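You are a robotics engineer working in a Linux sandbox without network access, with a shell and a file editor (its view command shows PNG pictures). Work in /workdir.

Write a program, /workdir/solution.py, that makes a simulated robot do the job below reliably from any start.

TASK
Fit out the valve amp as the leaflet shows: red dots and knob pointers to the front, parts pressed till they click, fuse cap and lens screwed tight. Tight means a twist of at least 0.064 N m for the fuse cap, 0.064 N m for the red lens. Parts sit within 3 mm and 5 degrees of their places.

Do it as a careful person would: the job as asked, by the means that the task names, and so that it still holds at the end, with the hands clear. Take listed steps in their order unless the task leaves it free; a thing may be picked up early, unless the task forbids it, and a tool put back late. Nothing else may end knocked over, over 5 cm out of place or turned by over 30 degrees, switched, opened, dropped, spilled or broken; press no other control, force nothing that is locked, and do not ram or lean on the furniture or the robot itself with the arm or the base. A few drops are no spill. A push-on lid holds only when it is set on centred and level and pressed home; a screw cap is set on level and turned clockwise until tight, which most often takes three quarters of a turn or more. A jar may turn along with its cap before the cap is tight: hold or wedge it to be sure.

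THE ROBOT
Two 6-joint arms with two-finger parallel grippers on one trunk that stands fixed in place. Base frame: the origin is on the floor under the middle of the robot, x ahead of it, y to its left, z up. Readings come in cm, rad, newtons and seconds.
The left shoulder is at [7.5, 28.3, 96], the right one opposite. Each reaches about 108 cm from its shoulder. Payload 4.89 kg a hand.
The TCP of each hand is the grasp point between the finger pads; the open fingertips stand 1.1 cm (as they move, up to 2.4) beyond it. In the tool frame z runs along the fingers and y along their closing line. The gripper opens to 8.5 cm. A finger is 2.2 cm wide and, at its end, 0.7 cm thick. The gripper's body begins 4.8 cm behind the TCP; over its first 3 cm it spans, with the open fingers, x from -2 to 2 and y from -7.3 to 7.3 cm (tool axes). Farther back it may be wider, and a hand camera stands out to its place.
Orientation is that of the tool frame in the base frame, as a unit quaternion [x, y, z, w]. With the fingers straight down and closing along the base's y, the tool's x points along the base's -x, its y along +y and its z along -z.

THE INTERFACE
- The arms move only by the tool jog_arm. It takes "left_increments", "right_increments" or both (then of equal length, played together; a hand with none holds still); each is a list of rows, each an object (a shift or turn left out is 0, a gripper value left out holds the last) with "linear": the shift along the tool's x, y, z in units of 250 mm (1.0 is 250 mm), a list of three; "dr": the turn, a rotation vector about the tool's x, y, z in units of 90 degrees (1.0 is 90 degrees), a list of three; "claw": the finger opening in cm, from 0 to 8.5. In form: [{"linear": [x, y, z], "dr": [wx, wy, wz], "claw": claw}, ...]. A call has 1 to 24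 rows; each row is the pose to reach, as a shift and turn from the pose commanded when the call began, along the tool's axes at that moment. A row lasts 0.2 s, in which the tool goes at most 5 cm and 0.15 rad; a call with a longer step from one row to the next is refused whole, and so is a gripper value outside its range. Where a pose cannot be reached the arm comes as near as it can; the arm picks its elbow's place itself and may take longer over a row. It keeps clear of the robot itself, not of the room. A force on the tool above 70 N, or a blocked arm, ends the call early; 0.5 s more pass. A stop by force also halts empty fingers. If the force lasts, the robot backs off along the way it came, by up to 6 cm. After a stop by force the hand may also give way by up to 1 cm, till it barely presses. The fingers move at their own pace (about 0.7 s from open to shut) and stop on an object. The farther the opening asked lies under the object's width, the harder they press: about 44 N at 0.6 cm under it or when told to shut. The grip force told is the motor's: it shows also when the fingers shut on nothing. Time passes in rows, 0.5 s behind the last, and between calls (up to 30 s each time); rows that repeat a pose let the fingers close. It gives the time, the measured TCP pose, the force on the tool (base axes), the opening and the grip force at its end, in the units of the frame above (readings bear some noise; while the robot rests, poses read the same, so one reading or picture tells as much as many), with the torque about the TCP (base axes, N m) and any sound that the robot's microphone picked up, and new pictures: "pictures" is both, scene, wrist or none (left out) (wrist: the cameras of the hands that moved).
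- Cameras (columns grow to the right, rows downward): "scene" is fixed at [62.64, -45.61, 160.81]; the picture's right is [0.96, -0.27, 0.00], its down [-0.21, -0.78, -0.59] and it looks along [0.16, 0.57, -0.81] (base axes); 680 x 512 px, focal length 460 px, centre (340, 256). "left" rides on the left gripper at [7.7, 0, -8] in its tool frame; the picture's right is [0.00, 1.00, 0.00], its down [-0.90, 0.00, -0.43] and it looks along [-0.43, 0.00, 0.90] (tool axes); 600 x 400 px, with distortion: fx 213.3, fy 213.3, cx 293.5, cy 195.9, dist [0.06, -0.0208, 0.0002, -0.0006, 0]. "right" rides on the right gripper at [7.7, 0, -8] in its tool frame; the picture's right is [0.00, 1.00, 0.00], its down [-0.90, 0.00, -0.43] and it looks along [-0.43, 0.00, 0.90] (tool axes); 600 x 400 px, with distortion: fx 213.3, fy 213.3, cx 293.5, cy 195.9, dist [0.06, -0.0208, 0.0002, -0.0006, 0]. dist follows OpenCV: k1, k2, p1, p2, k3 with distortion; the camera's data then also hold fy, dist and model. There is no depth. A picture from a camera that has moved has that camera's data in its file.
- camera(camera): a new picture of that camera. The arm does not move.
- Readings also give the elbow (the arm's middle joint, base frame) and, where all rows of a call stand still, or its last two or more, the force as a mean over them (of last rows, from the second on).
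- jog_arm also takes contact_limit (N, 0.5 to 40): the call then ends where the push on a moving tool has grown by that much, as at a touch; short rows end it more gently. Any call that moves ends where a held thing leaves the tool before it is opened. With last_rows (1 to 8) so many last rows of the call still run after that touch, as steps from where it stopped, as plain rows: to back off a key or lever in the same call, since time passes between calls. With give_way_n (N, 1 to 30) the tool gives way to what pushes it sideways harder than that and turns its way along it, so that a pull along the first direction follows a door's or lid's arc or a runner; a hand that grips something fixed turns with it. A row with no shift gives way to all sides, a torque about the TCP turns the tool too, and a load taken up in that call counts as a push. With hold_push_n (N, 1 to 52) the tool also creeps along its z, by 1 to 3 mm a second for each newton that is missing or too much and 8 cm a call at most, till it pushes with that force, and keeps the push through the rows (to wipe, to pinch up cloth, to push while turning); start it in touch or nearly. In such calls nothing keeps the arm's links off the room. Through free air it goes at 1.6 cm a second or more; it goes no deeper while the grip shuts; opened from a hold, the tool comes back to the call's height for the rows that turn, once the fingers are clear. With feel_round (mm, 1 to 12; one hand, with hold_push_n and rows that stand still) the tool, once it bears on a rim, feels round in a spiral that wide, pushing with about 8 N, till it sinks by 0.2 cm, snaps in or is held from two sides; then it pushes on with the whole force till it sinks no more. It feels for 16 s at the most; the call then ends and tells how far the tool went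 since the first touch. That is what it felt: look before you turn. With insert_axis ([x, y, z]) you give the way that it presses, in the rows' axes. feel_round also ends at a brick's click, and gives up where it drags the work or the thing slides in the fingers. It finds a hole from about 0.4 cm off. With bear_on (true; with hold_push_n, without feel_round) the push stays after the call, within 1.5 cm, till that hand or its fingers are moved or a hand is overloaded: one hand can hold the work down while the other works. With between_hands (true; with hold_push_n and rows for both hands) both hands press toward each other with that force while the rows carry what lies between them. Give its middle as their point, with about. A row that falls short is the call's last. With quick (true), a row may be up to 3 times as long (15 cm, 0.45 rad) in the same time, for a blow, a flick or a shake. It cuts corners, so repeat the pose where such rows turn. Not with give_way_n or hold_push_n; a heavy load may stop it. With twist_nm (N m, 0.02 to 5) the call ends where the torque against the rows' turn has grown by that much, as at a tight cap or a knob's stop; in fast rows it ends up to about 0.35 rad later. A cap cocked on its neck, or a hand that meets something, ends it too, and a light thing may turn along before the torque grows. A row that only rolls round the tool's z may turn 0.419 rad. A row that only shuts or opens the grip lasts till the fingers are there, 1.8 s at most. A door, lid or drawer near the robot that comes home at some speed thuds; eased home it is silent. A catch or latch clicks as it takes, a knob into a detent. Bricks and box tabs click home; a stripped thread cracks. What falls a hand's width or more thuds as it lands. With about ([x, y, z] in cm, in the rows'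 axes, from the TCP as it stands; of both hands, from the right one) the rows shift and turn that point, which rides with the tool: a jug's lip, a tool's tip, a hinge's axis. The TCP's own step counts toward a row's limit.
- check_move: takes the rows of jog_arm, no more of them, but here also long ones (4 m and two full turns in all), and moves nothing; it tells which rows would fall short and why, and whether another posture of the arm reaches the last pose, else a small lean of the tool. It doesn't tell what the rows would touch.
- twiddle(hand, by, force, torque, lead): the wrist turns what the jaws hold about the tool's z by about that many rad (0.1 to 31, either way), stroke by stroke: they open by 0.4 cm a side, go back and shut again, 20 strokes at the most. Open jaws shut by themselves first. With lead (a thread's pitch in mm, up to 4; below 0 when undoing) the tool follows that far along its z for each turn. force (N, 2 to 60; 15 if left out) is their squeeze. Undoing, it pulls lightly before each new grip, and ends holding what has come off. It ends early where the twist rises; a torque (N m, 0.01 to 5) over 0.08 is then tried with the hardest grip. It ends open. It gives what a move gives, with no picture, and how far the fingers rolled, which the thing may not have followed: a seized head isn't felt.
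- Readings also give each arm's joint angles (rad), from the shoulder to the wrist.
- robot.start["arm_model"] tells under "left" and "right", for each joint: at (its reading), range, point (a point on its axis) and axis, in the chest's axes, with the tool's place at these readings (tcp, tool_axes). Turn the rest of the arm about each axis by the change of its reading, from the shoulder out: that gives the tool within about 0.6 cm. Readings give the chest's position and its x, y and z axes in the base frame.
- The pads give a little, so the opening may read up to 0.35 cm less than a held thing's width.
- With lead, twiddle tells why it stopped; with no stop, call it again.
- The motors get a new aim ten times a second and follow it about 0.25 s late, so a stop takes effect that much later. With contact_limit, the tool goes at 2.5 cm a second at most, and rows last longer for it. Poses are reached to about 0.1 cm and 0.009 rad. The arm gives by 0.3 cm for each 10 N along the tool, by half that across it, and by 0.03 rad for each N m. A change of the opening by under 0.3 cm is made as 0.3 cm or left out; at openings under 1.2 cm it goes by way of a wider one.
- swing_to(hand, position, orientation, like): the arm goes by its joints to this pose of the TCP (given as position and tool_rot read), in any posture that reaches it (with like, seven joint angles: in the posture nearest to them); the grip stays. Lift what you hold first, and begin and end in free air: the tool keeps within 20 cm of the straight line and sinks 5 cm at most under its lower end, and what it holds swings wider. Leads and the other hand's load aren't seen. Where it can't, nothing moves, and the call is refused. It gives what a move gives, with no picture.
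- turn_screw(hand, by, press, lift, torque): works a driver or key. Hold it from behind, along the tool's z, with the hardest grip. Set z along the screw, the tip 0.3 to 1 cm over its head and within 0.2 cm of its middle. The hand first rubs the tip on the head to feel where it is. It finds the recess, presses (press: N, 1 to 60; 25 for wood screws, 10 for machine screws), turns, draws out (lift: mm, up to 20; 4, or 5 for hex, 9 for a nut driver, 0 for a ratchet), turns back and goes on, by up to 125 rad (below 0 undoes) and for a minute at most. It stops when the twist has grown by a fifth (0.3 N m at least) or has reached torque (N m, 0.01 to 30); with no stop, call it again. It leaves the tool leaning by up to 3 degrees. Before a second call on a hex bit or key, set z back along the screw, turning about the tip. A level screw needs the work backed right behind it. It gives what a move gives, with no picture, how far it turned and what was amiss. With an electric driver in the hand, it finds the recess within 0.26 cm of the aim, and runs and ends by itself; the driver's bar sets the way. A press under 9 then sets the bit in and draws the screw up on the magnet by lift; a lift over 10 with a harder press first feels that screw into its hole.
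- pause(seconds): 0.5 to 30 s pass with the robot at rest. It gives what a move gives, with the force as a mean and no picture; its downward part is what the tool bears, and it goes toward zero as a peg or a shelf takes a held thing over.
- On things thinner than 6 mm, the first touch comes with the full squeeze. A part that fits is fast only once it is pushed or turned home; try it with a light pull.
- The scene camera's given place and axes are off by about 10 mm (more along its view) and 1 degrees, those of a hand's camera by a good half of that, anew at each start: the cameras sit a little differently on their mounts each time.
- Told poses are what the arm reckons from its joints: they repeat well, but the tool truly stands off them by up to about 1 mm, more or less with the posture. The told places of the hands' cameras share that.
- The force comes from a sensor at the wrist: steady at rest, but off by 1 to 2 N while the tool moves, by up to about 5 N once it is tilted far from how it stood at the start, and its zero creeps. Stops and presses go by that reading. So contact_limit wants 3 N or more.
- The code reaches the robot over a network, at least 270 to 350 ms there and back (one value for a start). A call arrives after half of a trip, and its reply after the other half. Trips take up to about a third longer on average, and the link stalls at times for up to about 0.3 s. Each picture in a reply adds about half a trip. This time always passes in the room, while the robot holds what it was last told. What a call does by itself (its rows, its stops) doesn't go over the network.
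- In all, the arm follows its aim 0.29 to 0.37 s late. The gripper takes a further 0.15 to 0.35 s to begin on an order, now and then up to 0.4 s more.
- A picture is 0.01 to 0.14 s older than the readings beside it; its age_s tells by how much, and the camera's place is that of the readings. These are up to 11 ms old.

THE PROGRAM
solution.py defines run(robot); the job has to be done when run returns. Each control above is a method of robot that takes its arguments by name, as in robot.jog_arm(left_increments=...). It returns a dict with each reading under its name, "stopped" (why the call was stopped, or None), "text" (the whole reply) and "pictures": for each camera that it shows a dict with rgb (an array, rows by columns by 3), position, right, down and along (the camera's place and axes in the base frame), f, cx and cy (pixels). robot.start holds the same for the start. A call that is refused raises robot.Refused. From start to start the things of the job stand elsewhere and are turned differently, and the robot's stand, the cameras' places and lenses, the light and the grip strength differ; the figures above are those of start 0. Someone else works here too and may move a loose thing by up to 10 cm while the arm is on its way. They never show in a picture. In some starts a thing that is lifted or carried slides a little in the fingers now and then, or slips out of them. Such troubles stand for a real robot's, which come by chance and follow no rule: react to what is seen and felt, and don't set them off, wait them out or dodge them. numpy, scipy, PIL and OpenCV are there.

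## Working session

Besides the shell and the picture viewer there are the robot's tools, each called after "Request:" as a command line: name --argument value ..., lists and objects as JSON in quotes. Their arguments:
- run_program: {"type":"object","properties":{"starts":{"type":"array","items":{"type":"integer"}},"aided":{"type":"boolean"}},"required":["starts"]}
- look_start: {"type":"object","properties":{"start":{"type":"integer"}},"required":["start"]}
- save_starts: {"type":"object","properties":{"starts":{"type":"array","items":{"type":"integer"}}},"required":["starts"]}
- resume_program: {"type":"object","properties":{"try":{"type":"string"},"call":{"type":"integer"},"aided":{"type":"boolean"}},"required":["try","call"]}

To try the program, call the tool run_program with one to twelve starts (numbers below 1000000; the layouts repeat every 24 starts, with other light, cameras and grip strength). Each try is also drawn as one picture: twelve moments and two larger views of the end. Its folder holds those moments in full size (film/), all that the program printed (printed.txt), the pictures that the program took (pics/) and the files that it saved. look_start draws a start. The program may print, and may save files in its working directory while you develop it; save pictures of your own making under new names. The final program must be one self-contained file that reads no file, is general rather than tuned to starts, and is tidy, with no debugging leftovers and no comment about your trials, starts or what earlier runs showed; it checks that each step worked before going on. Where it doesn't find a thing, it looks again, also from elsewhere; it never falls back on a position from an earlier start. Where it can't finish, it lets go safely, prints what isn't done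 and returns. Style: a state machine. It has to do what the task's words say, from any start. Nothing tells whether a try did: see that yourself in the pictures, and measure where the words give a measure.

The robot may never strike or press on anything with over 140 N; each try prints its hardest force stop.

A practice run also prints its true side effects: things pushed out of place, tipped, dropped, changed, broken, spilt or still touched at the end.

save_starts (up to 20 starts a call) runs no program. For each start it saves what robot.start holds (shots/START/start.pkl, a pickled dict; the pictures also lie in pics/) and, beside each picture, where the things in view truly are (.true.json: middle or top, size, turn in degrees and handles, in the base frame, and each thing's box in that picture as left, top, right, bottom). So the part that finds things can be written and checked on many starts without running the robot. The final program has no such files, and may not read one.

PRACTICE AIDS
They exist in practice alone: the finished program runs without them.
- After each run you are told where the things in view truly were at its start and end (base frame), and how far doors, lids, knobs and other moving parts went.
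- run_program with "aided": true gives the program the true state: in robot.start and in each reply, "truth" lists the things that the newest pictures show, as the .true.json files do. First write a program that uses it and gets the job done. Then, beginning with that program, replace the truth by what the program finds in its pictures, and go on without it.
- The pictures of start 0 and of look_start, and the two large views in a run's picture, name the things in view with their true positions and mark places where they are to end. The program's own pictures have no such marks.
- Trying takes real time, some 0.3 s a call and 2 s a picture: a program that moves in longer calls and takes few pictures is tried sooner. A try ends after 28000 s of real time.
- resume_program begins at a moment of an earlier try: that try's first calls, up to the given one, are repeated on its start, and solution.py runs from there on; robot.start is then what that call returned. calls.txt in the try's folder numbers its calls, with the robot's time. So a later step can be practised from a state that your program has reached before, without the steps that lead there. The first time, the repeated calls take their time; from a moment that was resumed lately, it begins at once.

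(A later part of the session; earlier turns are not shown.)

```bash
cd /workdir; for s in 193 127 1 121 31 145; do echo "== $s"; awk '/capacitor fitted/{n++} n>=2' runs/039_start$s/log.txt | grep -v "stock\|held mark" | cut -c1-135 | sed -n 2,24p; done
```

```text
== 193
 551   exam l 4 small valve [-11.9  27.4 194.9   1.    0.1  -1.9] m0.24 ERR[-0.12 -0.02 -0.02] tilt91
 551   plan 11.8 left tilt45 lean43 tip2.3 w 2.1 -> [ -8.   28.5 180.    3.    0.    0. ]
 581   held ERR[0.   0.09 0.1 ] tilt2 yaw15.8
 589    call 4.5 F [0.6 0.7 1.9] M-0.100 gap 2.01 over0.15  the force on the tool change
 597    hemmed 1@0.36 7@0.35 5@0.33 0@0.16 True -1.1 -6.8 4.9 0.3
 597   FELT 0.275 ERR[-0.02  0.09  0.22] tilt2 yaw15.2
 614   exam l 2 small valve [ -7.9  28.5 180.    3.    0.    0. ] m0.43 ERR[0.1  0.07 0.07] tilt0 yaw-150.0
 624   mark 4 ERR[0.1  0.07 0.07] tilt0 yaw-3.0
 624   plan 1.4 left tilt0 lean0 tip1.9 w 2.1 -> None
 656    call 4.5 F [-0.6 -0.3  0.2] M0.010 gap 2.04 over0.60  the force on the tool change
 666    press 1@0.37 5@0.12 9@0.11 10@0.10 2@0.13 
 678    press 7@0.11 13@0.10 20@0.08 25@-0.02 1@-0.02 click
 682 ## small valve fitted
== 127
 510   exam l 3 small valve [ -5.3  17.6 205.9   1.    0.    1.4] m0.26 ERR[-0.04 -0.    0.09] tilt90
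 510   plan 5.9 left tilt94 lean23 tip0.8 w 2.1 -> [ -1.  27. 270.   1.   0.   0.]
 537   held ERR[ 0.03 -0.15  0.09] tilt88
 545    call 4.5 F [-1.4  0.6  1.7] M0.040 gap 2.0 over0.15  the force on the tool change
 564   exam l 3 small valve [ -0.9  27.1 268.7   1.   -0.1  -0.7] m0.31 ERR[ 0.02 -0.05 -0.05] tilt90
 564   plan 13.8 left tilt60 lean29 tip1.6 w 2.1 -> [ -8.   22.5 180.    3.    0.    0. ]
 597   held ERR[0.07 0.06 0.15] tilt1 yaw-81.7
 603    call 4.5 F [ 0.1 -0.9  2.8] M0.080 gap 2.03 over0.71  the force on the tool change
 611    hemmed 1@0.88 1@0.87 1@0.86 2@0.75 False 0.9 0.7 0.4 0.4
 615    call 8 4 F [ 0.  -0.6  3. ] M0.130 gap 2.03 over0.14  it sank and bears again, or  h: [0.09, 0.03, -0.62]
 617    call 4.5 F [-0.3 -0.9  3.1] M0.130 gap 2.03 over0.14  the force on the tool change
 634   exam l 2 small valve [ -7.9  22.5 180.    3.   -0.    0. ] m0.31 ERR[0.1  0.09 0.05] tilt0 yaw83.0
 634   mark 2 ERR[0.1  0.09 0.05] tilt0 yaw-1.9
 634   plan 1.4 left tilt0 lean0 tip1.9 w 2.1 -> None
 666    call 4.5 F [-1.5  0.   1.9] M0.000 gap 2.03 over0.12  the force on the tool change
 676    press 9@0.10 15@0.09 20@-0.00 1@-0.00 click
 680 ## small valve fitted
== 1
 511   exam l 3 small valve [-11.9  27.5 195.3   1.    0.1  -1.6] m0.34 ERR[-0.12 -0.09 -0.02] tilt91
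 511 ## FORCED FLIP
 511   plan 12.3 left tilt53 lean34 tip3.1 w 2.1 -> [ -8.   28.5 180.    3.    0.    0. ]
 537   held ERR[ 0.02 -0.04  0.31] tilt177
 544    call 4.5 F [ 0.6 -1.3  1.5] M0.040 gap 2.0 over0.57  the force on the tool change
 552    hemmed 1@0.75 2@0.80 0@0.76 1@0.64 False -1.6 -1.8 0.1 -1.6
 569    call 8 4 F [ 0.6 -1.2  1.5] M0.040 gap 2.0 over0.49  it sank and bears again, or  h: [0.14, 0.06, -0.11]
 570    call 4.5 F [ 0.8 -1.6  1.4] M0.050 gap 2.0 over0.47  the force on the tool change
 585   exam l 2 small valve [ -7.8  28.6 180.    3.    0.    0. ] m0.32 ERR[ 0.12  0.07 -0.13] tilt176
 604   mark 5 ERR[ 0.12  0.07 -0.13] tilt176
 604   plan 1.5 left tilt0 lean0 tip1.9 w 2.1 -> None
 637    call 4.5 F [-2.7  0.4  0.9] M-0.030 gap 2.03 over0.19  the force on the tool change
 655    press 1@-0.11 7@-0.16 15@-0.16 20@-0.16 28@-0.15 34@-0.15 36@-0.46 2@-0.43 
 655   FELT 0.2098222004006658 ERR[ 0.02 -0.01  0.11] tilt175
 668    call 4.5 F [-1.  -0.7  3.3] M-0.010 gap 0.0   the force on the tool change
 688    press 6@87.74 14@87.73 20@87.72 27@87.71 33@87.70 39@87.69 46@87.68 51@87.68 57@87.67 4@87.74 
 699 ## press_on_top: the small valve does not click home
 702 ## the small valve has slid in the fingers
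 708 ## the small valve has slid in the fingers
 708   held ERR[ 0.5   0.05 -0.37] tilt162
 716    call 4.5 F [ 0.9 -0.2  0.7] M0.010 gap 2.03 over-0.16  the force on the tool change
 729   exam l 2 small valve [ -7.8  28.7 180.    3.   -0.    0. ] m0.25 ERR[ 0.19  0.07 -0.15] tilt175
 729   mark 2 ERR[ 0.19  0.07 -0.15] tilt175
== 121
 519   exam l 3 small valve [-11.9  27.4 194.9   1.    0.1  -0.5] m0.32 ERR[-0.16 -0.07  0.  ] tilt91
 519 ## FORCED FLIP
 519   plan 12.0 left tilt53 lean33 tip3.1 w 2.1 -> [ -8.   28.5 180.    3.    0.    0. ]
 546   held ERR[-0.03  0.01  0.34] tilt175
 554    call 4.5 F [ 4.6 -0.5 -1.4] M0.160 gap 2.0 over0.56  the force on the tool change
 562    hemmed -3@0.72 4@0.71 3@0.76 -1@0.60 False -1.9 -3.6 1.7 -2.8
 579    call 8 4 F [ 7.2 -9.8  6.3] M-0.090 gap 2.0 over0.51  None : [-0.43, 0.09, -0.08]
 600   exam l 2 small valve [ -7.7  28.5 180.    3.    0.    0. ] m0.32 ERR[ 0.16  0.16 -0.13] tilt177
 630   mark 7 ERR[ 0.16  0.16 -0.13] tilt177
 630   plan 5.6 left tilt0 lean0 tip1.5 w 2.1 -> [ -8.   28.5 180.    3.    0.    0. ]
 656   held ERR[-0.11 -0.23 -0.27] tilt178
 663    call 4.5 F [ 0.6 -0.4  1. ] M0.010 gap 2.04 over0.08  the force on the tool change
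 678   exam l 2 small valve [-10.4  26.6  40.3   1.    0.    0.5] m0.48 ERR[-0.09 -0.03  0.04] tilt84
 678   plan 10.9 left tilt53 lean35 tip2.2 w 2.1 -> [ -8.   28.5 180.    3.    0.    0. ]
 706   held ERR[0.03 0.03 0.06] tilt1 yaw22.6
 714    call 4.5 F [ 2.1 -0.8 -2.6] M0.120 gap 2.04 over0.05  the force on the tool change
 722    hemmed 7@0.51 5@0.52 5@0.51 -3@0.20 6@0.23 6@0.20 -2@0.06 True -0.8 -5.5 5.4 -0.4
 722   FELT 0.275 ERR[-0.01  0.04  0.22] tilt0 yaw22.3
 738   exam l 2 small valve [ -8.   28.4 180.    3.    0.    0. ] m0.38 ERR[-0.03  0.06  0.06] tilt0 yaw173.0
 762   mark 6 ERR[-0.03  0.06  0.06] tilt0 yaw-2.1
 762   plan 2.0 left tilt0 lean0 tip1.9 w 2.1 -> None
 807    call 4.5 F [ 0.5 -0.2  0.2] M-0.010 gap 2.0 over0.11  the force on the tool change
 819    press 5@0.10 13@0.08 18@0.07 24@-0.03 -0@-0.03 click
== 31
 511   exam l 3 small valve [ -5.2  17.6 207.8   1.   -0.1   2.6] m0.25 ERR[ 0.12 -0.03 -0.09] tilt90
 511 ## FORCED FLIP
 511   plan 6.0 left tilt83 lean18 tip4.3 w 2.1 -> [ -1.  30. 270.   1.   0.   0.]
 544   held ERR[ 0.01 -0.53 -0.19] tilt87
 552    call 4.5 F [-0.4 -0.6  0.8] M0.000 gap 2.04 over-0.10  the force on the tool change
 572   exam l 3 small valve [ -1.5  30.7 450.2   1.   -0.1  -0.4] m0.40 ERR[ 0.08  0.18 -0.04] tilt90
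 572 ## FORCED FLIP
 572   plan 12.4 left tilt53 lean37 tip2.4 w 2.1 -> [ -8.   22.5 180.    3.    0.    0. ]
 581 ## pick: the small valve does not show at its place
 602   exam l 3 small valve [ -1.5  30.7 809.    1.   -0.1   1. ] m0.38 ERR[ 0.1   0.15 -0.05] tilt90
 602 ## FORCED FLIP
 602   plan 13.0 left tilt53 lean36 tip3.1 w 2.1 -> [ -8.   22.5 180.    3.    0.    0. ]
 632   held ERR[0.03 0.06 0.35] tilt178
 640    call 4.5 F [-1.1 -1.4 -1.3] M0.150 gap 2.09 over0.50  the force on the tool change
 649    hemmed -2@0.67 2@0.71 2@0.75 -1@0.56 False -1.5 -1.7 1.0 -0.9
 666    call 8 4 F [-4.  -6.6  5.4] M0.100 gap 1.99 over0.47  None  [-0.07, -0.02, -0.04]
 689   exam l 2 small valve [ -8.   22.5 180.    3.    0.    0. ] m0.25 ERR[ 0.13  0.1  -0.13] tilt177
 698   mark 4 ERR[ 0.13  0.1  -0.13] tilt177
 698   plan 1.9 left tilt0 lean0 tip1.9 w 2.1 -> None
 732    call 4.5 F [ 0.2 -0.5  1.8] M0.000 gap 2.04 over-0.07  the force on the tool change
 751    press 5@0.47 6@0.47 3@0.47 6@-0.07 15@-0.07 21@-0.08 29@-0.08 35@-0.08 43@-0.09 39@-0.53 1@-0.52 
 751   FELT -0.07458679199376661 ERR[ 0.07  0.03 -0.17] tilt178
 765    call 4.5 F [ 0.3 -0.7  0.6] M0.000 gap 0.0   the force on the tool passed
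== 145
 497   exam l 3 small valve [-11.8  27.4 195.9   1.    0.1  -7.2] m0.33 ERR[-0.03  0.01 -0.08] tilt91
 497 ## FORCED FLIP
 497   plan 13.3 left tilt60 lean34 tip3.2 w 2.1 -> [ -8.   28.5 180.    3.    0.    0. ]
 524   held ERR[-0.09  0.08  0.35] tilt176
 528    call 4.5 F [ 0.   4.5 -1.1] M-0.630 gap 1.99 over0.67  the force on the tool change
 536    hemmed -1@0.87 4@0.86 4@0.86 -1@0.67 False 4.0 4.0 4.1 4.0
 554    call 8 4 F [-4.8  4.7  7.1] M-0.600 gap 1.99 over0.50  None : [0.16, -0.07, -0.18]
 570   exam l 2 small valve [ -7.8  28.6 180.    3.    0.    0. ] m0.31 ERR[ 0.15  0.17 -0.14] tilt178
 598   mark 7 ERR[ 0.15  0.17 -0.14] tilt178
 598   plan 1.5 left tilt0 lean0 tip1.9 w 2.1 -> None
 627    call 4.5 F [-1.9 -0.6  0.2] M-0.020 gap 2.03 over0.33  the force on the tool change
 633    press 4@0.50 0@0.03 6@-0.08 0@-0.08 
 646    press 6@-0.08 14@-0.09 20@-0.09 28@-0.10 28@-0.42 0@-0.41 
 646   FELT -0.08308511803510044 ERR[-0.07  0.07 -0.18] tilt178
 660    call 4.5 F [0.  0.5 0.5] M0.000 gap 0.0   the force on the tool change
 683    press 6@87.66 12@87.64 18@87.62 24@87.61 29@87.59 37@87.57 42@87.55 47@87.53 54@87.49 56@87.48 24@85.57 5@85.60 
 694 ## press_on_top: the small valve does not click home
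 696 ## the small valve is no longer where it was
 729   exam l 3 small valve [  2.6  13.1 119.1   1.   -0.1  -2.2] m0.35 ERR[0.03 0.25 0.05] tilt90
 745   exam l 3 small valve [  2.6  13.1 117.3   1.   -0.1   0.2] m0.35 ERR[-0.02  0.24 -0.02] tilt90
 745   plan 13.7 left tilt53 lean39 tip2.4 w 2.1 -> [ -8.   28.5 180.    3.    0.    0. ]
 774   held ERR[0.06 0.05 0.09] tilt2 yaw45.3
 782    call 4.5 F [0.7 3.4 0.2] M-0.440 gap 1.99 over0.17  the force on the tool change
```

```bash
cd /workdir && ls && ls src dev && cat build.sh && wc -l src/*.py && grep -n "height_tells" -n src/*.py
```

```text
build.sh
dev
log.txt
pics
runs
shots
solution.py
src
start0
tools_list.py
v
dev:
amps.py
ba0.py
brief.sh
c155.py
cal0.pkl
caleval.py
calset.pkl
calset.py
chains.py
deadends.py
det.py
doteval.py
dotset.py
dotset0.pkl
dotset1.pkl
dotset2.pkl
drops.py
ds.py
e1.py
e2.py
e3.py
e4.py
e5.py
e6.py
final_036.py
flat.py
groups.pkl
groups.py
gt.pkl
gt.py
heldm.py
hooks.py
lastpics.py
learn.py
lib0.py
ly2.py
ly3.py
lyeval.py
lyfaint.pkl
lyfit.pkl
lyset.pkl
lyset.py
m1.py
markeval.py
marks.pkl
marks.py
marks2.pkl
marks2.py
marks3.py
mock.py
mont.py
octal.py
octslip.py
paint.py
pics.py
plantest.py
recal.py
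replay.py
routes.py
shields.py
shields2.py
showdet.py
slipeval.py
slips.pkl
slips.py
slips2.py
slips3.py
src_023
src_030pre
src_031
src_035
stands.py
starts.pkl
starts.py
stock.py
sub.py
sv.py
svd.py
sveval.py
svset.pkl
svset.py
svt.py
t1.py
t2.py
x_drop.py
x_screw.py
x_slipoff.py
x_survey.py
x_sv.py
x_tiny.py
x_truthheld.py
x_tw.py
x_undo.py
yaws.py

src:
a_geometry.py
b_models.py
c_vision.py
d_bench.py
e_motion.py
f_planning.py
g_fitter.py
#!/bin/sh
# ./build.sh -> final file; ./build.sh dev [extra.py] -> with logging hooks
cd /workdir; cat src/[a-z]*.py > solution.py
[ "$1" = dev ] && cat dev/hooks.py $2 >> solution.py
python -c "import solution" && wc -l solution.py
   274 src/a_geometry.py
   291 src/b_models.py
   420 src/c_vision.py
   349 src/d_bench.py
   250 src/e_motion.py
   221 src/f_planning.py
   612 src/g_fitter.py
  2417 total
src/g_fitter.py:412:        height_tells = to_seat or kind is not SMALL_VALVE or self.part.stance == IN_HOLE
src/g_fitter.py:421:        elif (self.height_over_target() > near_enough or not height_tells) and not rig.clicked and not flat:
```

```bash
cd /workdir && cat src/g_fitter.py
```

```text
# ---------------------------------------------------------------- the job

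# A look is a point on the bench, the way from it to the camera (both in the amp's frame) and the distance.
DOT_LOOKS = [((0, 4, 0), (-0.5, 0.1, 1), 24), ((0, 4, 0), (-0.3, 0.55, 1), 20), ((0, 4, 0), (-0.45, -0.35, 1), 20),
             ((0, -2, 0), (-0.2, 0, 1), 18), ((0, 7, 0), (-0.7, 0, 1), 18)]
DOT_ROLLS = (0, -75, 75, 40, -40)
BENCH_LOOKS = [((0, 30, -4), (-0.8, -0.1, 1), 27), ((2, 30, -4), (0, 0, 1), 28), ((2, 44, -5), (-0.1, -0.2, 1), 27),
               ((-4, 44, -5), (-0.6, 0, 1), 27), ((-14, 28, -5), (-0.3, 0, 1), 27),
               ((0, -26, -4), (-0.8, 0.1, 1), 27), ((0, -26, -4), (0, 0, 1), 28), ((12, -26, -5), (-0.3, 0.2, 1), 27),
               ((12, -34, -5), (-0.3, -0.5, 1), 27), ((-6, -40, -5), (-0.3, -0.2, 1), 27)]
SETBACKS_PER_PART, CLEAR_MARK, TIGHT = 14, 0.08, 0.064


@dataclass
class Strokes:
    """The hand's strokes at a screwed part: from the roll `first` to `last` about the tool's pose `centre`.

    `surplus` adds up by how much the twist was above TIGHT at each small step since the last free stroke."""
    centre: np.ndarray
    first: float
    last: float
    surplus: float = 0.0

    def at(self, roll):
        return self.centre @ turn("z", roll)

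    def roll(self, tool):
        return heading(axis_of(inverse(self.centre) @ tool, "x"))

    def follow(self, stroke, tool, force):
        """Move the centre towards the thread's axis by how a stroke of so many degrees pulled the tool aside."""
        if stroke > 30:
            self.surplus = 0.0
            pull = (origin(tool) - origin(self.centre) + 0.01 * force) * [1, 1, 0]
            self.centre = shift(*0.25 * (pull - np.cross(UP, pull) / np.tan(np.radians(stroke / 2)))) @ self.centre


class Fitter:
    """The state machine: each state is a method that does one step, checks it and returns the next state."""

    def __init__(self, robot):
        self.bench = Bench()
        self.rig, self.planner = Rig(robot, self.bench), Planner(self.bench)
        self.jobs = [(kind, seat) for kind in ORDER for seat in kind.seats]
        self.start_views = [self.rig.view(name, picture) for name, picture in robot.start["pictures"].items()]
        self.views, self.wrong_amps, self.mistaken, self.marks = [], [], [], []
        self.hand = self.part = self.plan = self.last_seen = self.sightings = self.as_gripped = self.strokes = None
        self.setbacks = self.searches = self.moves = self.turned = 0
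        self.amp_found = False

    def run(self):
        state = self.find_amp
        while state:
            try:
                state = state()
            except Setback as setback:
                print(f"{state.__name__}: {setback}")
                self.setbacks, self.moves = self.setbacks + 1, 0
                self.planner.boldness = 0.7 * min(self.setbacks, 5)
                state = self.recover if self.setbacks < SETBACKS_PER_PART else self.give_up

    @property
    def seat(self):
        return self.bench.seat(*self.jobs[0])

    @property
    def held(self):
        """The held part in the base frame."""
        held = self.rig.held[self.hand]
        return replace(held, pose=self.rig.tool(self.hand) @ held.pose)

    def nearest_hand(self, point):
        return min(self.planner.hands, key=lambda hand: length(point - shoulder(hand)))

    def look_at_bench(self, hand, point, way, distance, roll=0):
        amp = self.bench.amp
        return self.rig.look(hand, place(amp, [point])[0], amp[:3, :3] @ way, distance,
                             axis_of(amp @ turn("z", 180 + roll), "x"))

    # ------------------------------------------------------------ states: finding things

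    def find_amp(self):
        """Find the amp, and calibrate both hands' cameras on its red dots."""
        bench, sightings, hands = self.bench, [], []
        bench.amp = guess_amp(self.start_views, self.wrong_amps)
        if bench.amp is None:
            return self.give_up
        for hand in sorted(SIDE, key=lambda hand: length(origin(bench.amp) - shoulder(hand))):
            found, cameras = [], [self.rig.cameras[name] for name in hands + [hand]]
            for (point, way, distance), roll in zip(DOT_LOOKS, DOT_ROLLS):
                view = len(found) < 3 and self.look_at_bench(
                    hand, point, np.multiply(way, [1, SIDE[hand], 1]), distance, roll * SIDE[hand])
                dots, pixels = match_dots(view, bench.amp, bench.solids(), 4.5) if view else ([], [])
                if len(dots) >= 5:
                    found.append((view, dots, pixels))
                    bench.amp = adjust(bench.amp, sightings + found, cameras)
            if len(found) >= 2:
                sightings, hands = sightings + found, hands + [hand]
        if not hands:
            self.wrong_amps.append(bench.amp)
            self.start_views = [self.rig.view("scene"), *self.start_views]
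            raise Setback("the amp is not where it seemed to be")
        self.planner.hands, self.sightings, self.amp_found = hands, sightings, True
        return self.survey

    def survey(self):
        """Look over the whole bench, each time from somewhat different places."""
        bench, views = self.bench, []
        looks = [(self.nearest_hand(place(bench.amp, [point])[0]), point, way, distance)
                 for point, way, distance in BENCH_LOOKS + ([] if self.sightings else DOT_LOOKS[1:4])]
        for hand, point, way, distance in sorted(looks, key=lambda look: look[0] in self.rig.parked):
            other = min(self.searches, 1) * RANDOM.normal(size=(2, 3)) * [1, 1, 0]
            views.append(self.look_at_bench(hand, point + 5 * other[0], way + 0.3 * other[1], distance))
        self.views, self.last_seen = [view for view in views if view], None
        if self.sightings:
            self.views += [view for view, _, _ in self.sightings]
            self.calibrate()
        if not bench.leaflet:
            bench.find_leaflet(self.views)
        return self.take_stock

    def calibrate(self):
        """Refine the amp's pose and the cameras' places and colours by the first survey's pictures."""
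        bench, cameras = self.bench, [self.rig.cameras[hand] for hand in self.planner.hands]
        for reach in (1.8, 0.6):
            sightings = [(view, *match_dots(view, bench.amp, bench.solids(), reach)) for view in self.views]
            bench.amp = adjust(bench.amp, [one for one in sightings if len(one[1]) >= 3], cameras)
            for view in self.views:
                view.relocate()
        for camera in cameras:
            camera.grey = tray_grey([view for view in self.views if view.camera is camera], bench.amp, bench.solids())
        self.sightings = None

    def look_around(self):
        """Look, from several sides, around the place where a part was last seen."""
        middle = place(inverse(self.bench.amp), [self.last_seen])[0] * [1, 1, 0] + [0, 0, FOAM]
        hand, ways = self.nearest_hand(self.last_seen), outward(np.array([180, 100, 260, 0]) + RANDOM.uniform(-30, 30))
        views = [self.look_at_bench(hand, middle + 3 * way, 0.45 * way + UP, 24) for way in ways]
        self.views = [view for view in views if view]
        return self.take_stock

    def take_stock(self):
        """Find every part that is still to be fitted, and look closely at the doubtful ones."""
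        bench, mistakes = self.bench, len(self.mistaken)
        while True:
            doubtful = [part for kind in PLAINEST_FIRST for part in self.gather(kind)]
            if not any(map(bench.missing, ORDER)):
                bench.unseen = None
            mistaken = [part for part in sorted(doubtful, key=lambda part: part.middle[1]) if self.is_mistaken(part)]
            self.mistaken += mistaken
            if not mistaken or len(self.mistaken) > mistakes + 5:
                break
        if not any(map(bench.missing, ORDER)):
            if not bench.backdrop:
                bench.keep_backdrop(self.views)
            self.searches = 0
            return self.choose
        self.searches += 1
        if self.searches == 3:
            self.mistaken, bench.backdrop = [], []
        can_go_on = any(part.kind is self.jobs[0][0] for part in bench.loose)
        if self.searches <= (3 if can_go_on else 5):
            return self.look_around if self.last_seen is not None and self.searches == 1 else self.survey
        if not can_go_on:
            print(f"can't find a {self.jobs[0][0].name}")
            return self.give_up
        bench.unseen, self.searches = None, 0
        return self.choose

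    def gather(self, kind):
        """Note down the missing parts of a kind that the views show. Gives those that need a closer look."""
        bench, found, rival = self.bench, [], 0

        def is_new(part):
            return not any(map(part.overlaps, bench.loose + [other for other in self.mistaken if other.kind is kind]))

        if bench.missing(kind):
            bench.loose += list(filter(is_new, bench.in_holes(kind, self.views)))[:bench.missing(kind)]
        for part in filter(is_new, bench.search(kind, self.views, self.last_seen) if bench.missing(kind) else []):
            if not bench.missing(kind):
                rival = part.merit
                break
            found.append(bench.polish(part, self.views))
            bench.loose.append(found[-1])
        for view in self.views + [one.view for one in bench.backdrop]:
            view.maps.clear()
        return [part for part in found if part.merit - oddness(kind, part.spot) < max(PLAIN, rival + 0.06)]

    def is_mistaken(self, part):
        with suppress(Setback):
            return not self.examine(self.nearest_hand(part.middle), part)

    def examine(self, hand, part):
        """Take close pictures of a part and fit it anew. Gives the pictures, or none if the part isn't there."""
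        kind, bench = part.kind, self.bench
        front = heading(shoulder(hand) - part.middle)
        if part.stance == LYING:
            along = heading(axis_of(part.pose, "z"))
            sides = [along + np.clip(wrap(front - along), -25, 25), front,
                     along + 180 + np.clip(wrap(front - along - 180), -25, 25)]
        else:
            front = heading(-axis_of(bench.amp, "x"))
            sides = [front - 40, front + 40]
        views, found = [], None
        for side in sides + [front - 90, front + 90, front]:
            way = (0.3 if side == front else 0.8) * outward(side) + UP
            views += filter(None, [self.rig.look(hand, part.middle, way, 13 + 0.8 * kind.height)])
            if len(views) >= len(sides):
                found = bench.best_fit(part, views)
                if found.merit < FAINT or found.lead > 0.05:
                    break
        if not views:
            raise Setback(f"can't get a look at the {kind.name}")
        found = found or bench.best_fit(part, views)
        if found.merit < FAINT:
            bench.loose.remove(part)
            return []
        part.pose, part.spot, part.merit, part.marked = found.pose, found.spot, found.merit, False
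        return views

    def read_mark(self, hand, part, views):
        """Find the dot or pointer of a standing part, going round it; if it doesn't show, it's on the far side."""
        front = heading(-axis_of(self.bench.amp, "x"))
        for side in (0, 100, -100, 160, -160, None):
            degrees, clarity = find_mark(part.kind, part.pose, self.bench.evidence(views, part))
            if clarity > (0.3 if part.kind is KNOB else 0.18) or side is None:
                break
            views += filter(None, [self.rig.look(hand, part.middle, outward(front + side) + UP, 16)])
        part.marked = clarity > CLEAR_MARK
        if not part.marked:
            degrees = heading(-unit(place(inverse(part.pose), [view.eye for view in views])).sum(0))
        part.pose = part.pose @ turn("z", degrees)

    # ------------------------------------------------------------ states: moving a part

    def choose(self):
        """Choose a part of the kind that is next: one that is in the seat's way, else the easiest to pick up."""
        if not self.jobs:
            return self.finish
        parts = [part for part in self.bench.loose if part.kind is self.jobs[0][0]]
        if not parts:
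            return self.survey
        parts = [part for part in parts if clearance(part.balls, [self.seat.solid]) < 0.5] or parts
        strains = {part: self.planner.strains(part, part) for part in parts}
        if self.part not in parts or self.setbacks:
            self.part = min(parts, key=lambda part: strains[part].min())
        direct = strains[self.part].min(2) + np.minimum(self.planner.at_seat(self.seat, self.part).min(2), 6)
        self.hand = self.planner.hands[direct.min(1).argmin()] if np.isfinite(direct.min()) else self.nearest_hand(
            self.part.middle)
        return self.inspect

    def inspect(self):
        """Look closely at the part and at what lies around it, and plan its move."""
        part = self.part
        if part.misses >= (3 if part.merit < PLAIN else 5):
            self.mistaken.append(part)
            self.lose(part)
            return self.survey
        views = self.examine(self.hand, part)
        if not views:
            return self.lose(part)
        for other in self.bench.vanished(views):
            if other is not part and not self.examine(self.hand, other):
                return self.lose(other)
        if part.kind.mark and part.stance in (UPRIGHT, IN_HOLE):
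            self.read_mark(self.hand, part, views)
        self.plan = self.planner.plan(part, self.seat)
        if np.isinf(self.plan.cost) or (part.misses % 3 == 2 and part.stance == LYING):
            self.plan = min(self.plan, self.planner.rescue(part), key=lambda plan: plan.cost)
        self.moves += 1
        if np.isinf(self.plan.cost) or self.moves > 8:
            part.misses += 1
            raise Setback(f"no way to move the {part.kind.name}")
        self.hand, self.views = self.plan.hand, views
        return self.pick

    def lose(self, part):
        """A part is not where it was: look for it."""
        print(f"the {part.kind.name} is no longer where it was")
        self.bench.loose = [other for other in self.bench.loose if other is not part]
        self.bench.unseen = FALLEN_CAGE_ZONE if part.kind is CAGE else CLUTTER_ZONE
        self.last_seen, self.searches = part.middle, 0
        return self.look_around

    def pick(self):
        rig, hand, part, plan = self.rig, self.hand, self.part, self.plan
        tool = part.pose @ plan.grasp
        opening = self.planner.opening(plan.width, tool, part)
        part.misses += 1
        rig.travel(hand, tool @ shift(z=-BACK_OFF), opening)
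        evidence = self.bench.evidence([rig.still_view(hand)], part)
        in_sight = evidence[0].shows(part.balls[:, :3]).mean() > 0.5
        if in_sight and part.misses == 1 and judge(part.kind, part.pose[None], evidence, 1.5)[0] < 0.05:
< truncated lines 296-299 >
...:
            if not reply["stopped"]:
                rig.settle(hand, tool)
            rig.grip(hand, max(plan.width - 0.8, 0))
            if self.holds_firmly():
                return self.lift
            rig.grip(hand, opening)
        rig.slide(hand, tool @ shift(z=-BACK_OFF))
        raise Setback(f"missed the {part.kind.name}" if short < 0.35 else f"touched something at the {part.kind.name}")

    def lift(self):
        rig, hand, part = self.rig, self.hand, self.part
        rise = self.bench.rise(part, part)
        self.bench.loose.remove(part)
        rig.held[hand] = replace(part, pose=inverse(self.plan.grasp))
        self.as_gripped, self.marks = (rig.held[hand].pose, rig.view(hand)), []
        if self.may_be_on_thread():
            return self.resume_thread
        self.turned = 0
        rig.slide(hand, shift(z=rise) @ rig.tool(hand), 0.8)
        if rig.pinches(hand) and not self.holds_firmly():
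            return self.put_back
        self.check_hold()
        return self.carry

    def may_be_on_thread(self):
        """Whether a screwed part, right over its seat, resists a light pull or has left the fingers."""
        rig, hand, held = self.rig, self.hand, self.held
        if held.kind not in SCREWED or length((held.middle - self.seat.middle)[:2]) > held.kind.radius:
            return False
        return rig.slide(hand, shift(z=0.8) @ rig.tool(hand), 0.1, contact_limit=5)["stopped"] or not rig.pinches(hand)

    def put_back(self):
        """The lifted part hangs by the fingertips: set it down where it came from."""
        print(f"the {self.part.kind.name} is about to slip out")
        self.plan.target = self.part
        self.rig.lower(self.hand, self.height_over_target())
        return self.set_down

    def holds_firmly(self):
        gap = self.rig.readings[self.hand + "_finger_gap"]
        return 0.96 * self.plan.width - 0.3 < gap < 1.04 * self.plan.width + 0.4

    def check_hold(self):
        if not self.holds_firmly():
            raise Setback(f"the {self.held.kind.name} has slipped")

    def above_target(self):
        """The tool's pose that holds the part over its target."""
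        target = self.plan.target
        return shift(z=self.bench.rise(target)) @ target.pose @ inverse(self.rig.held[self.hand].pose)

    def carry(self):
        self.rig.travel(self.hand, self.above_target())
        self.check_hold()
        return self.line_up

    def line_up(self):
        """See how the part sits in the fingers and where the amp is, and correct for both."""
        rig, hand, target = self.rig, self.hand, self.plan.target
        view = rig.still_view(hand)
        self.follow_slip(view)
        if target.spot is None and target.kind.mark:
            self.follow_mark(view)
        dots, pixels = match_dots(view, self.bench.amp, self.bench.solids() + [self.held.solid], 1.2)
        if len(dots) >= 3:
            amp = adjust(self.bench.amp, [(view, dots, pixels)])
            if length(place(amp, dots) - place(self.bench.amp, dots)).mean() > 0.15:
                target.pose, self.bench.amp = amp @ inverse(self.bench.amp) @ target.pose, amp
        tool = target.pose @ inverse(rig.held[hand].pose)
        strain = self.planner.strain(hand, self.plan.width + 0.5, tool[None], self.bench.rise(target),
                                     self.bench.obstacles(), -0.1)
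        if np.isinf(strain[0]):
            raise Setback(f"the {target.kind.name} does not sit right in the fingers")
        rig.slide(hand, self.above_target())
        rig.settle(hand, self.above_target())
        return self.enter

    def follow_slip(self, view):
        held = self.rig.held[self.hand]
        pose = None if held.kind in FEATURELESS else find_slip(held.kind, *self.as_gripped, view)
        if pose is not None:
            print(f"the {held.kind.name} has slid in the fingers")
            held.pose = pose

    def follow_mark(self, view):
        """Measure where the held part's mark points, and weigh that against what was measured before."""
        held, in_hand = self.held, self.rig.held[self.hand]
        centred = shift(*0.7 * centre_line(view, held)) @ held.pose
        degrees, clarity = find_mark(held.kind, centred, [Evidence(view, [])])
        if clarity < CLEAR_MARK or abs(degrees) > 20:
            raise Setback(f"the mark on the {held.kind.name} does not show at its place")
        so_far = heading(axis_of(inverse(self.as_gripped[0]) @ in_hand.pose, "x"))
        self.marks = [first for first in self.marks[:1] if abs(first - so_far - degrees) < 4] + [so_far + degrees]
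        off = np.mean(self.marks)
        in_hand.pose = in_hand.pose @ turn("z", off - np.clip(0.6 * off, -held.kind.haze, held.kind.haze) - so_far)

    def height_over_target(self):
        return self.held.pose[2, 3] - self.plan.target.pose[2, 3]

    def felt_at(self, height):
        """The part is felt to be this high over its target: it has slid in the fingers by the difference."""
        pose = shift(z=height - self.height_over_target()) @ self.held.pose
        self.rig.held[self.hand].pose = inverse(self.rig.tool(self.hand)) @ pose

    def enter(self):
        """Lower the part onto its target, feeling for the way in where it catches.

        A small valve's hole is so shallow that, unless it came from one, its height doesn't tell whether it is in."""
        rig, hand, target = self.rig, self.hand, self.plan.target
        kind, to_seat = target.kind, target.spot is None
        flat = not to_seat and target.stance != IN_HOLE
        near_enough = kind.lead_in if to_seat else min(1 + 0.3 * self.setbacks, 2.2) if flat else 0.55
        height_tells = to_seat or kind is not SMALL_VALVE or self.part.stance == IN_HOLE
        rig.clicked, free = False, rig.force(hand)
        if not rig.lower(hand, self.height_over_target() + 1.8)["stopped"]:
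            raise Setback(f"the {kind.name} meets nothing at its place")
        self.check_hold()
        if to_seat and self.height_over_target() > 0.3:
            rig.press(hand, 11, self.height_over_target())
        if self.height_over_target() < -0.25:
            self.felt_at(0)
        elif (self.height_over_target() > near_enough or not height_tells) and not rig.clicked and not flat:
            if kind is not SHIELD and self.height_over_target() < 2.2 and rig.is_hemmed_in(hand):
                self.felt_at(near_enough / 2)
            elif rig.feel_round(hand, 2 if to_seat and kind is CAPACITOR else 4):
                rig.lower(hand, self.height_over_target() + 0.5)
            rig.give_way(hand, free)
        if self.height_over_target() > near_enough and not rig.clicked:
            raise Setback(f"the {kind.name} catches on something")
        if self.height_over_target() < -1:
            raise Setback(f"the {kind.name} goes past its place")
        if not to_seat:
            return self.set_down
        return self.start_thread if kind in SCREWED else self.release if kind is FUSE else self.press_home

    def square_up(self):
        """Turn the part, where it stands in its seat, till its mark is straight to the front."""
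        rig, hand = self.rig, self.hand
        for _ in range(3 if self.held.kind.mark and not rig.clicked else 0):
            self.follow_mark(rig.still_view(hand))
            askew = wrap(heading(axis_of(self.plan.target.pose, "x")) - heading(axis_of(self.held.pose, "x")))
            if abs(askew) < 1:
                break
            axis = shift(*origin(self.held.pose))
            rig.slide(hand, axis @ turn("z", askew) @ inverse(axis) @ rig.tool(hand))

    def set_down(self):
        self.part = replace(self.plan.target, merit=PLAIN, misses=0)
        self.let_go()
        self.bench.loose.append(self.part)
        return self.choose

    def let_go(self):
        rig, hand = self.rig, self.hand
        rig.grip(hand, self.planner.opening(self.plan.width, rig.tool(hand)))
        rig.held[hand] = None
        rig.slide(hand, rig.tool(hand) @ shift(z=-BACK_OFF), 0.8)

    def press_home(self):
        """Press the part till it clicks."""
        self.square_up()
        height = self.height_over_target()
        self.rig.press(self.hand, 55, height + 0.4)
        if self.rig.clicked:
            return self.release
        self.felt_at(height)
        with suppress(Setback):
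            self.square_up()
        return self.press_on_top

    def press_on_top(self):
        """The fingers slide on the part before it clicks: press on its top with their tips."""
        rig, hand, seat = self.rig, self.hand, self.seat
        held, holding = rig.held[hand], rig.tool(hand)
        opening = self.planner.opening(self.plan.width, holding)
        self.let_go()
        tips = pose_of(holding[:3, :3], origin(seat.pose) + (seat.kind.height + 2) * UP) @ shift(z=0.2 - fingertip(0))
        back = rig.tool(hand)
        rig.slide(hand, shift(z=max(tips[2, 3] - back[2, 3], 0) + 1) @ back)
        rig.slide(hand, tips)
        rig.grip(hand, 0)
        touched = rig.lower(hand, 3)["stopped"]
        if touched and clearance(place_balls(rig.tool(hand), gripper_balls(0)), [seat.solid]) < seat.kind.lead_in:
            rig.press(hand, 58, 1)
        rig.slide(hand, tips)
        if rig.clicked:
            return self.count_fitted
        rig.grip(hand, opening)
        rig.slide(hand, back)
        rig.slide(hand, holding, 0.5, contact_limit=7)
        rig.grip(hand, max(self.plan.width - 0.8, 0))
        rig.held[hand] = replace(held, pose=inverse(rig.tool(hand)) @ seat.pose)
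        raise Setback(f"the {seat.kind.name} does not click home")

    def start_thread(self):
        """Take a grip that is low enough for the whole thread, and rolled back as far as the neighbours allow."""
        rig, hand, held, width = self.rig, self.hand, self.held, self.plan.width
        foot = shift(*origin(held.pose)[:2], self.seat.pose[2, 3])
        centre = foot @ aimed((0.35 * held.kind.body[1] + fingertip(width)) * UP, -UP, axis_of(rig.tool(hand), "x"))
        self.strokes = Strokes(centre, *self.planner.free_rolls(hand, centre, width + 0.9))
        if self.strokes.last - self.strokes.first < 15:
            raise Setback(f"no room to turn the {held.kind.name}")
        rig.grip(hand, width + 0.9)
        if rig.slide(hand, centre, 0.5, contact_limit=7)["stopped"]:
            raise Setback(f"touched something at the {held.kind.name}")
        rig.held[hand].pose = inverse(centre) @ foot
        self.regrip(self.strokes.first)
        return self.screw

    def resume_thread(self):
        """Screw on if the fingers find the part at its seat, where it hardly shows; else look for it."""
        held = self.held
        with suppress(Setback):
            return self.start_thread()
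        self.let_go()
        return self.lose(held)

    def screw(self):
        """Turn the part clockwise by a stroke, and take a new grip."""
        rig, hand, strokes = self.rig, self.hand, self.strokes
        start = strokes.roll(rig.tool(hand))
        stopped = rig.slide(hand, strokes.at(strokes.last), twist_nm=0.06)["stopped"]
        stroke = strokes.roll(rig.tool(hand)) - start
        self.turned += stroke
        strokes.follow(stroke, rig.tool(hand), rig.force(hand))
        self.regrip(strokes.first)
        if self.turned > (6 + self.setbacks) * 360:
            raise Setback(f"the {self.held.kind.name} does not get tight")
        return self.tighten if stopped else self.screw

    def regrip(self, roll):
        rig, hand = self.rig, self.hand
        rig.grip(hand, self.plan.width + 0.9)
        rig.slide(hand, self.strokes.at(roll))
        rig.grip(hand, self.plan.width - 0.8)
        self.check_hold()

    def tighten(self):
        """Turn on, little by little, till the part has borne well over the twist that makes it tight."""
        rig, hand, strokes = self.rig, self.hand, self.strokes
        rig.grip(hand, self.plan.width + 0.9)
        zero = np.mean([rig.twist(hand) for _ in range(4)])
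        rig.grip(hand, self.plan.width - 0.8)
        for _ in range(10):
            rig.jog(hand, rig.tool(hand) @ turn("z", [0.5, 1, 1.5]))
            self.turned += 1.5
            strokes.surplus += max(rig.twist(hand) - zero - TIGHT, 0)
            if strokes.surplus > 4 * TIGHT:
                return self.release if self.turned > 240 else self.unscrew
        return self.screw

    def unscrew(self):
        """The part got tight too early, so it sits cocked: turn it back off its thread."""
        strokes = self.strokes
        for _ in range(int((self.turned + 120) / (strokes.last - strokes.first)) + 1):
            self.regrip(strokes.last)
            self.rig.slide(self.hand, strokes.at(strokes.first))
        self.turned = 0
        raise Setback(f"the {self.held.kind.name} sat cocked on its thread")

    def release(self):
        self.let_go()
        return self.count_fitted

    def count_fitted(self):
        kind, seat = self.jobs.pop(0)
        print(f"{kind.name} fitted")
        self.bench.fitted.append(Part(kind, inverse(self.bench.amp) @ self.bench.seat(kind, seat).pose))
        self.setbacks = self.moves = self.planner.boldness = 0
        return self.choose

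    # ------------------------------------------------------------ states: setbacks and the end

    def recover(self):
        """After a setback: put aside what is held, or look for what was dropped, and start the part anew."""
        rig, hand = self.rig, self.hand
        if not self.amp_found:
            return self.find_amp
        if not (hand and rig.held[hand]):
            return self.survey if self.bench.unseen else self.choose
        held = self.held
        if self.may_be_on_thread():
            return self.resume_thread
        rig.slide(hand, shift(z=self.bench.rise(held)) @ rig.tool(hand), 0.8)
        if not rig.pinches(hand):
            rig.held[hand] = None
            return self.lose(held)
        self.follow_slip(rig.still_view(hand))
        rather = UPRIGHT if self.plan.target.spot is None and self.holds_firmly() else LYING
        width = self.plan.width if self.holds_firmly() else rig.gap(hand)
        plan = self.planner.put_aside(hand, rig.held[hand], width, rather=rather)
        if np.isinf(plan.cost):
            raise Setback(f"no place to put down the {held.kind.name}")
        self.plan = plan
        return self.carry

    def give_up(self):
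        print("not done:", ", ".join(kind.name for kind, _ in self.jobs))
        self.jobs = []
        if self.hand and self.rig.held[self.hand]:
            with suppress(Setback):
                self.rig.lower(self.hand, self.held.middle[2] - PLATE_HEIGHT - TABLE)
                self.let_go()
        return self.finish

    def finish(self):
        for hand in sorted(SIDE, key=lambda hand: hand != self.hand) if self.bench.amp is not None else ():
            with suppress(Setback):
                self.rig.park(hand)


def run(robot):
    Fitter(robot).run()
```

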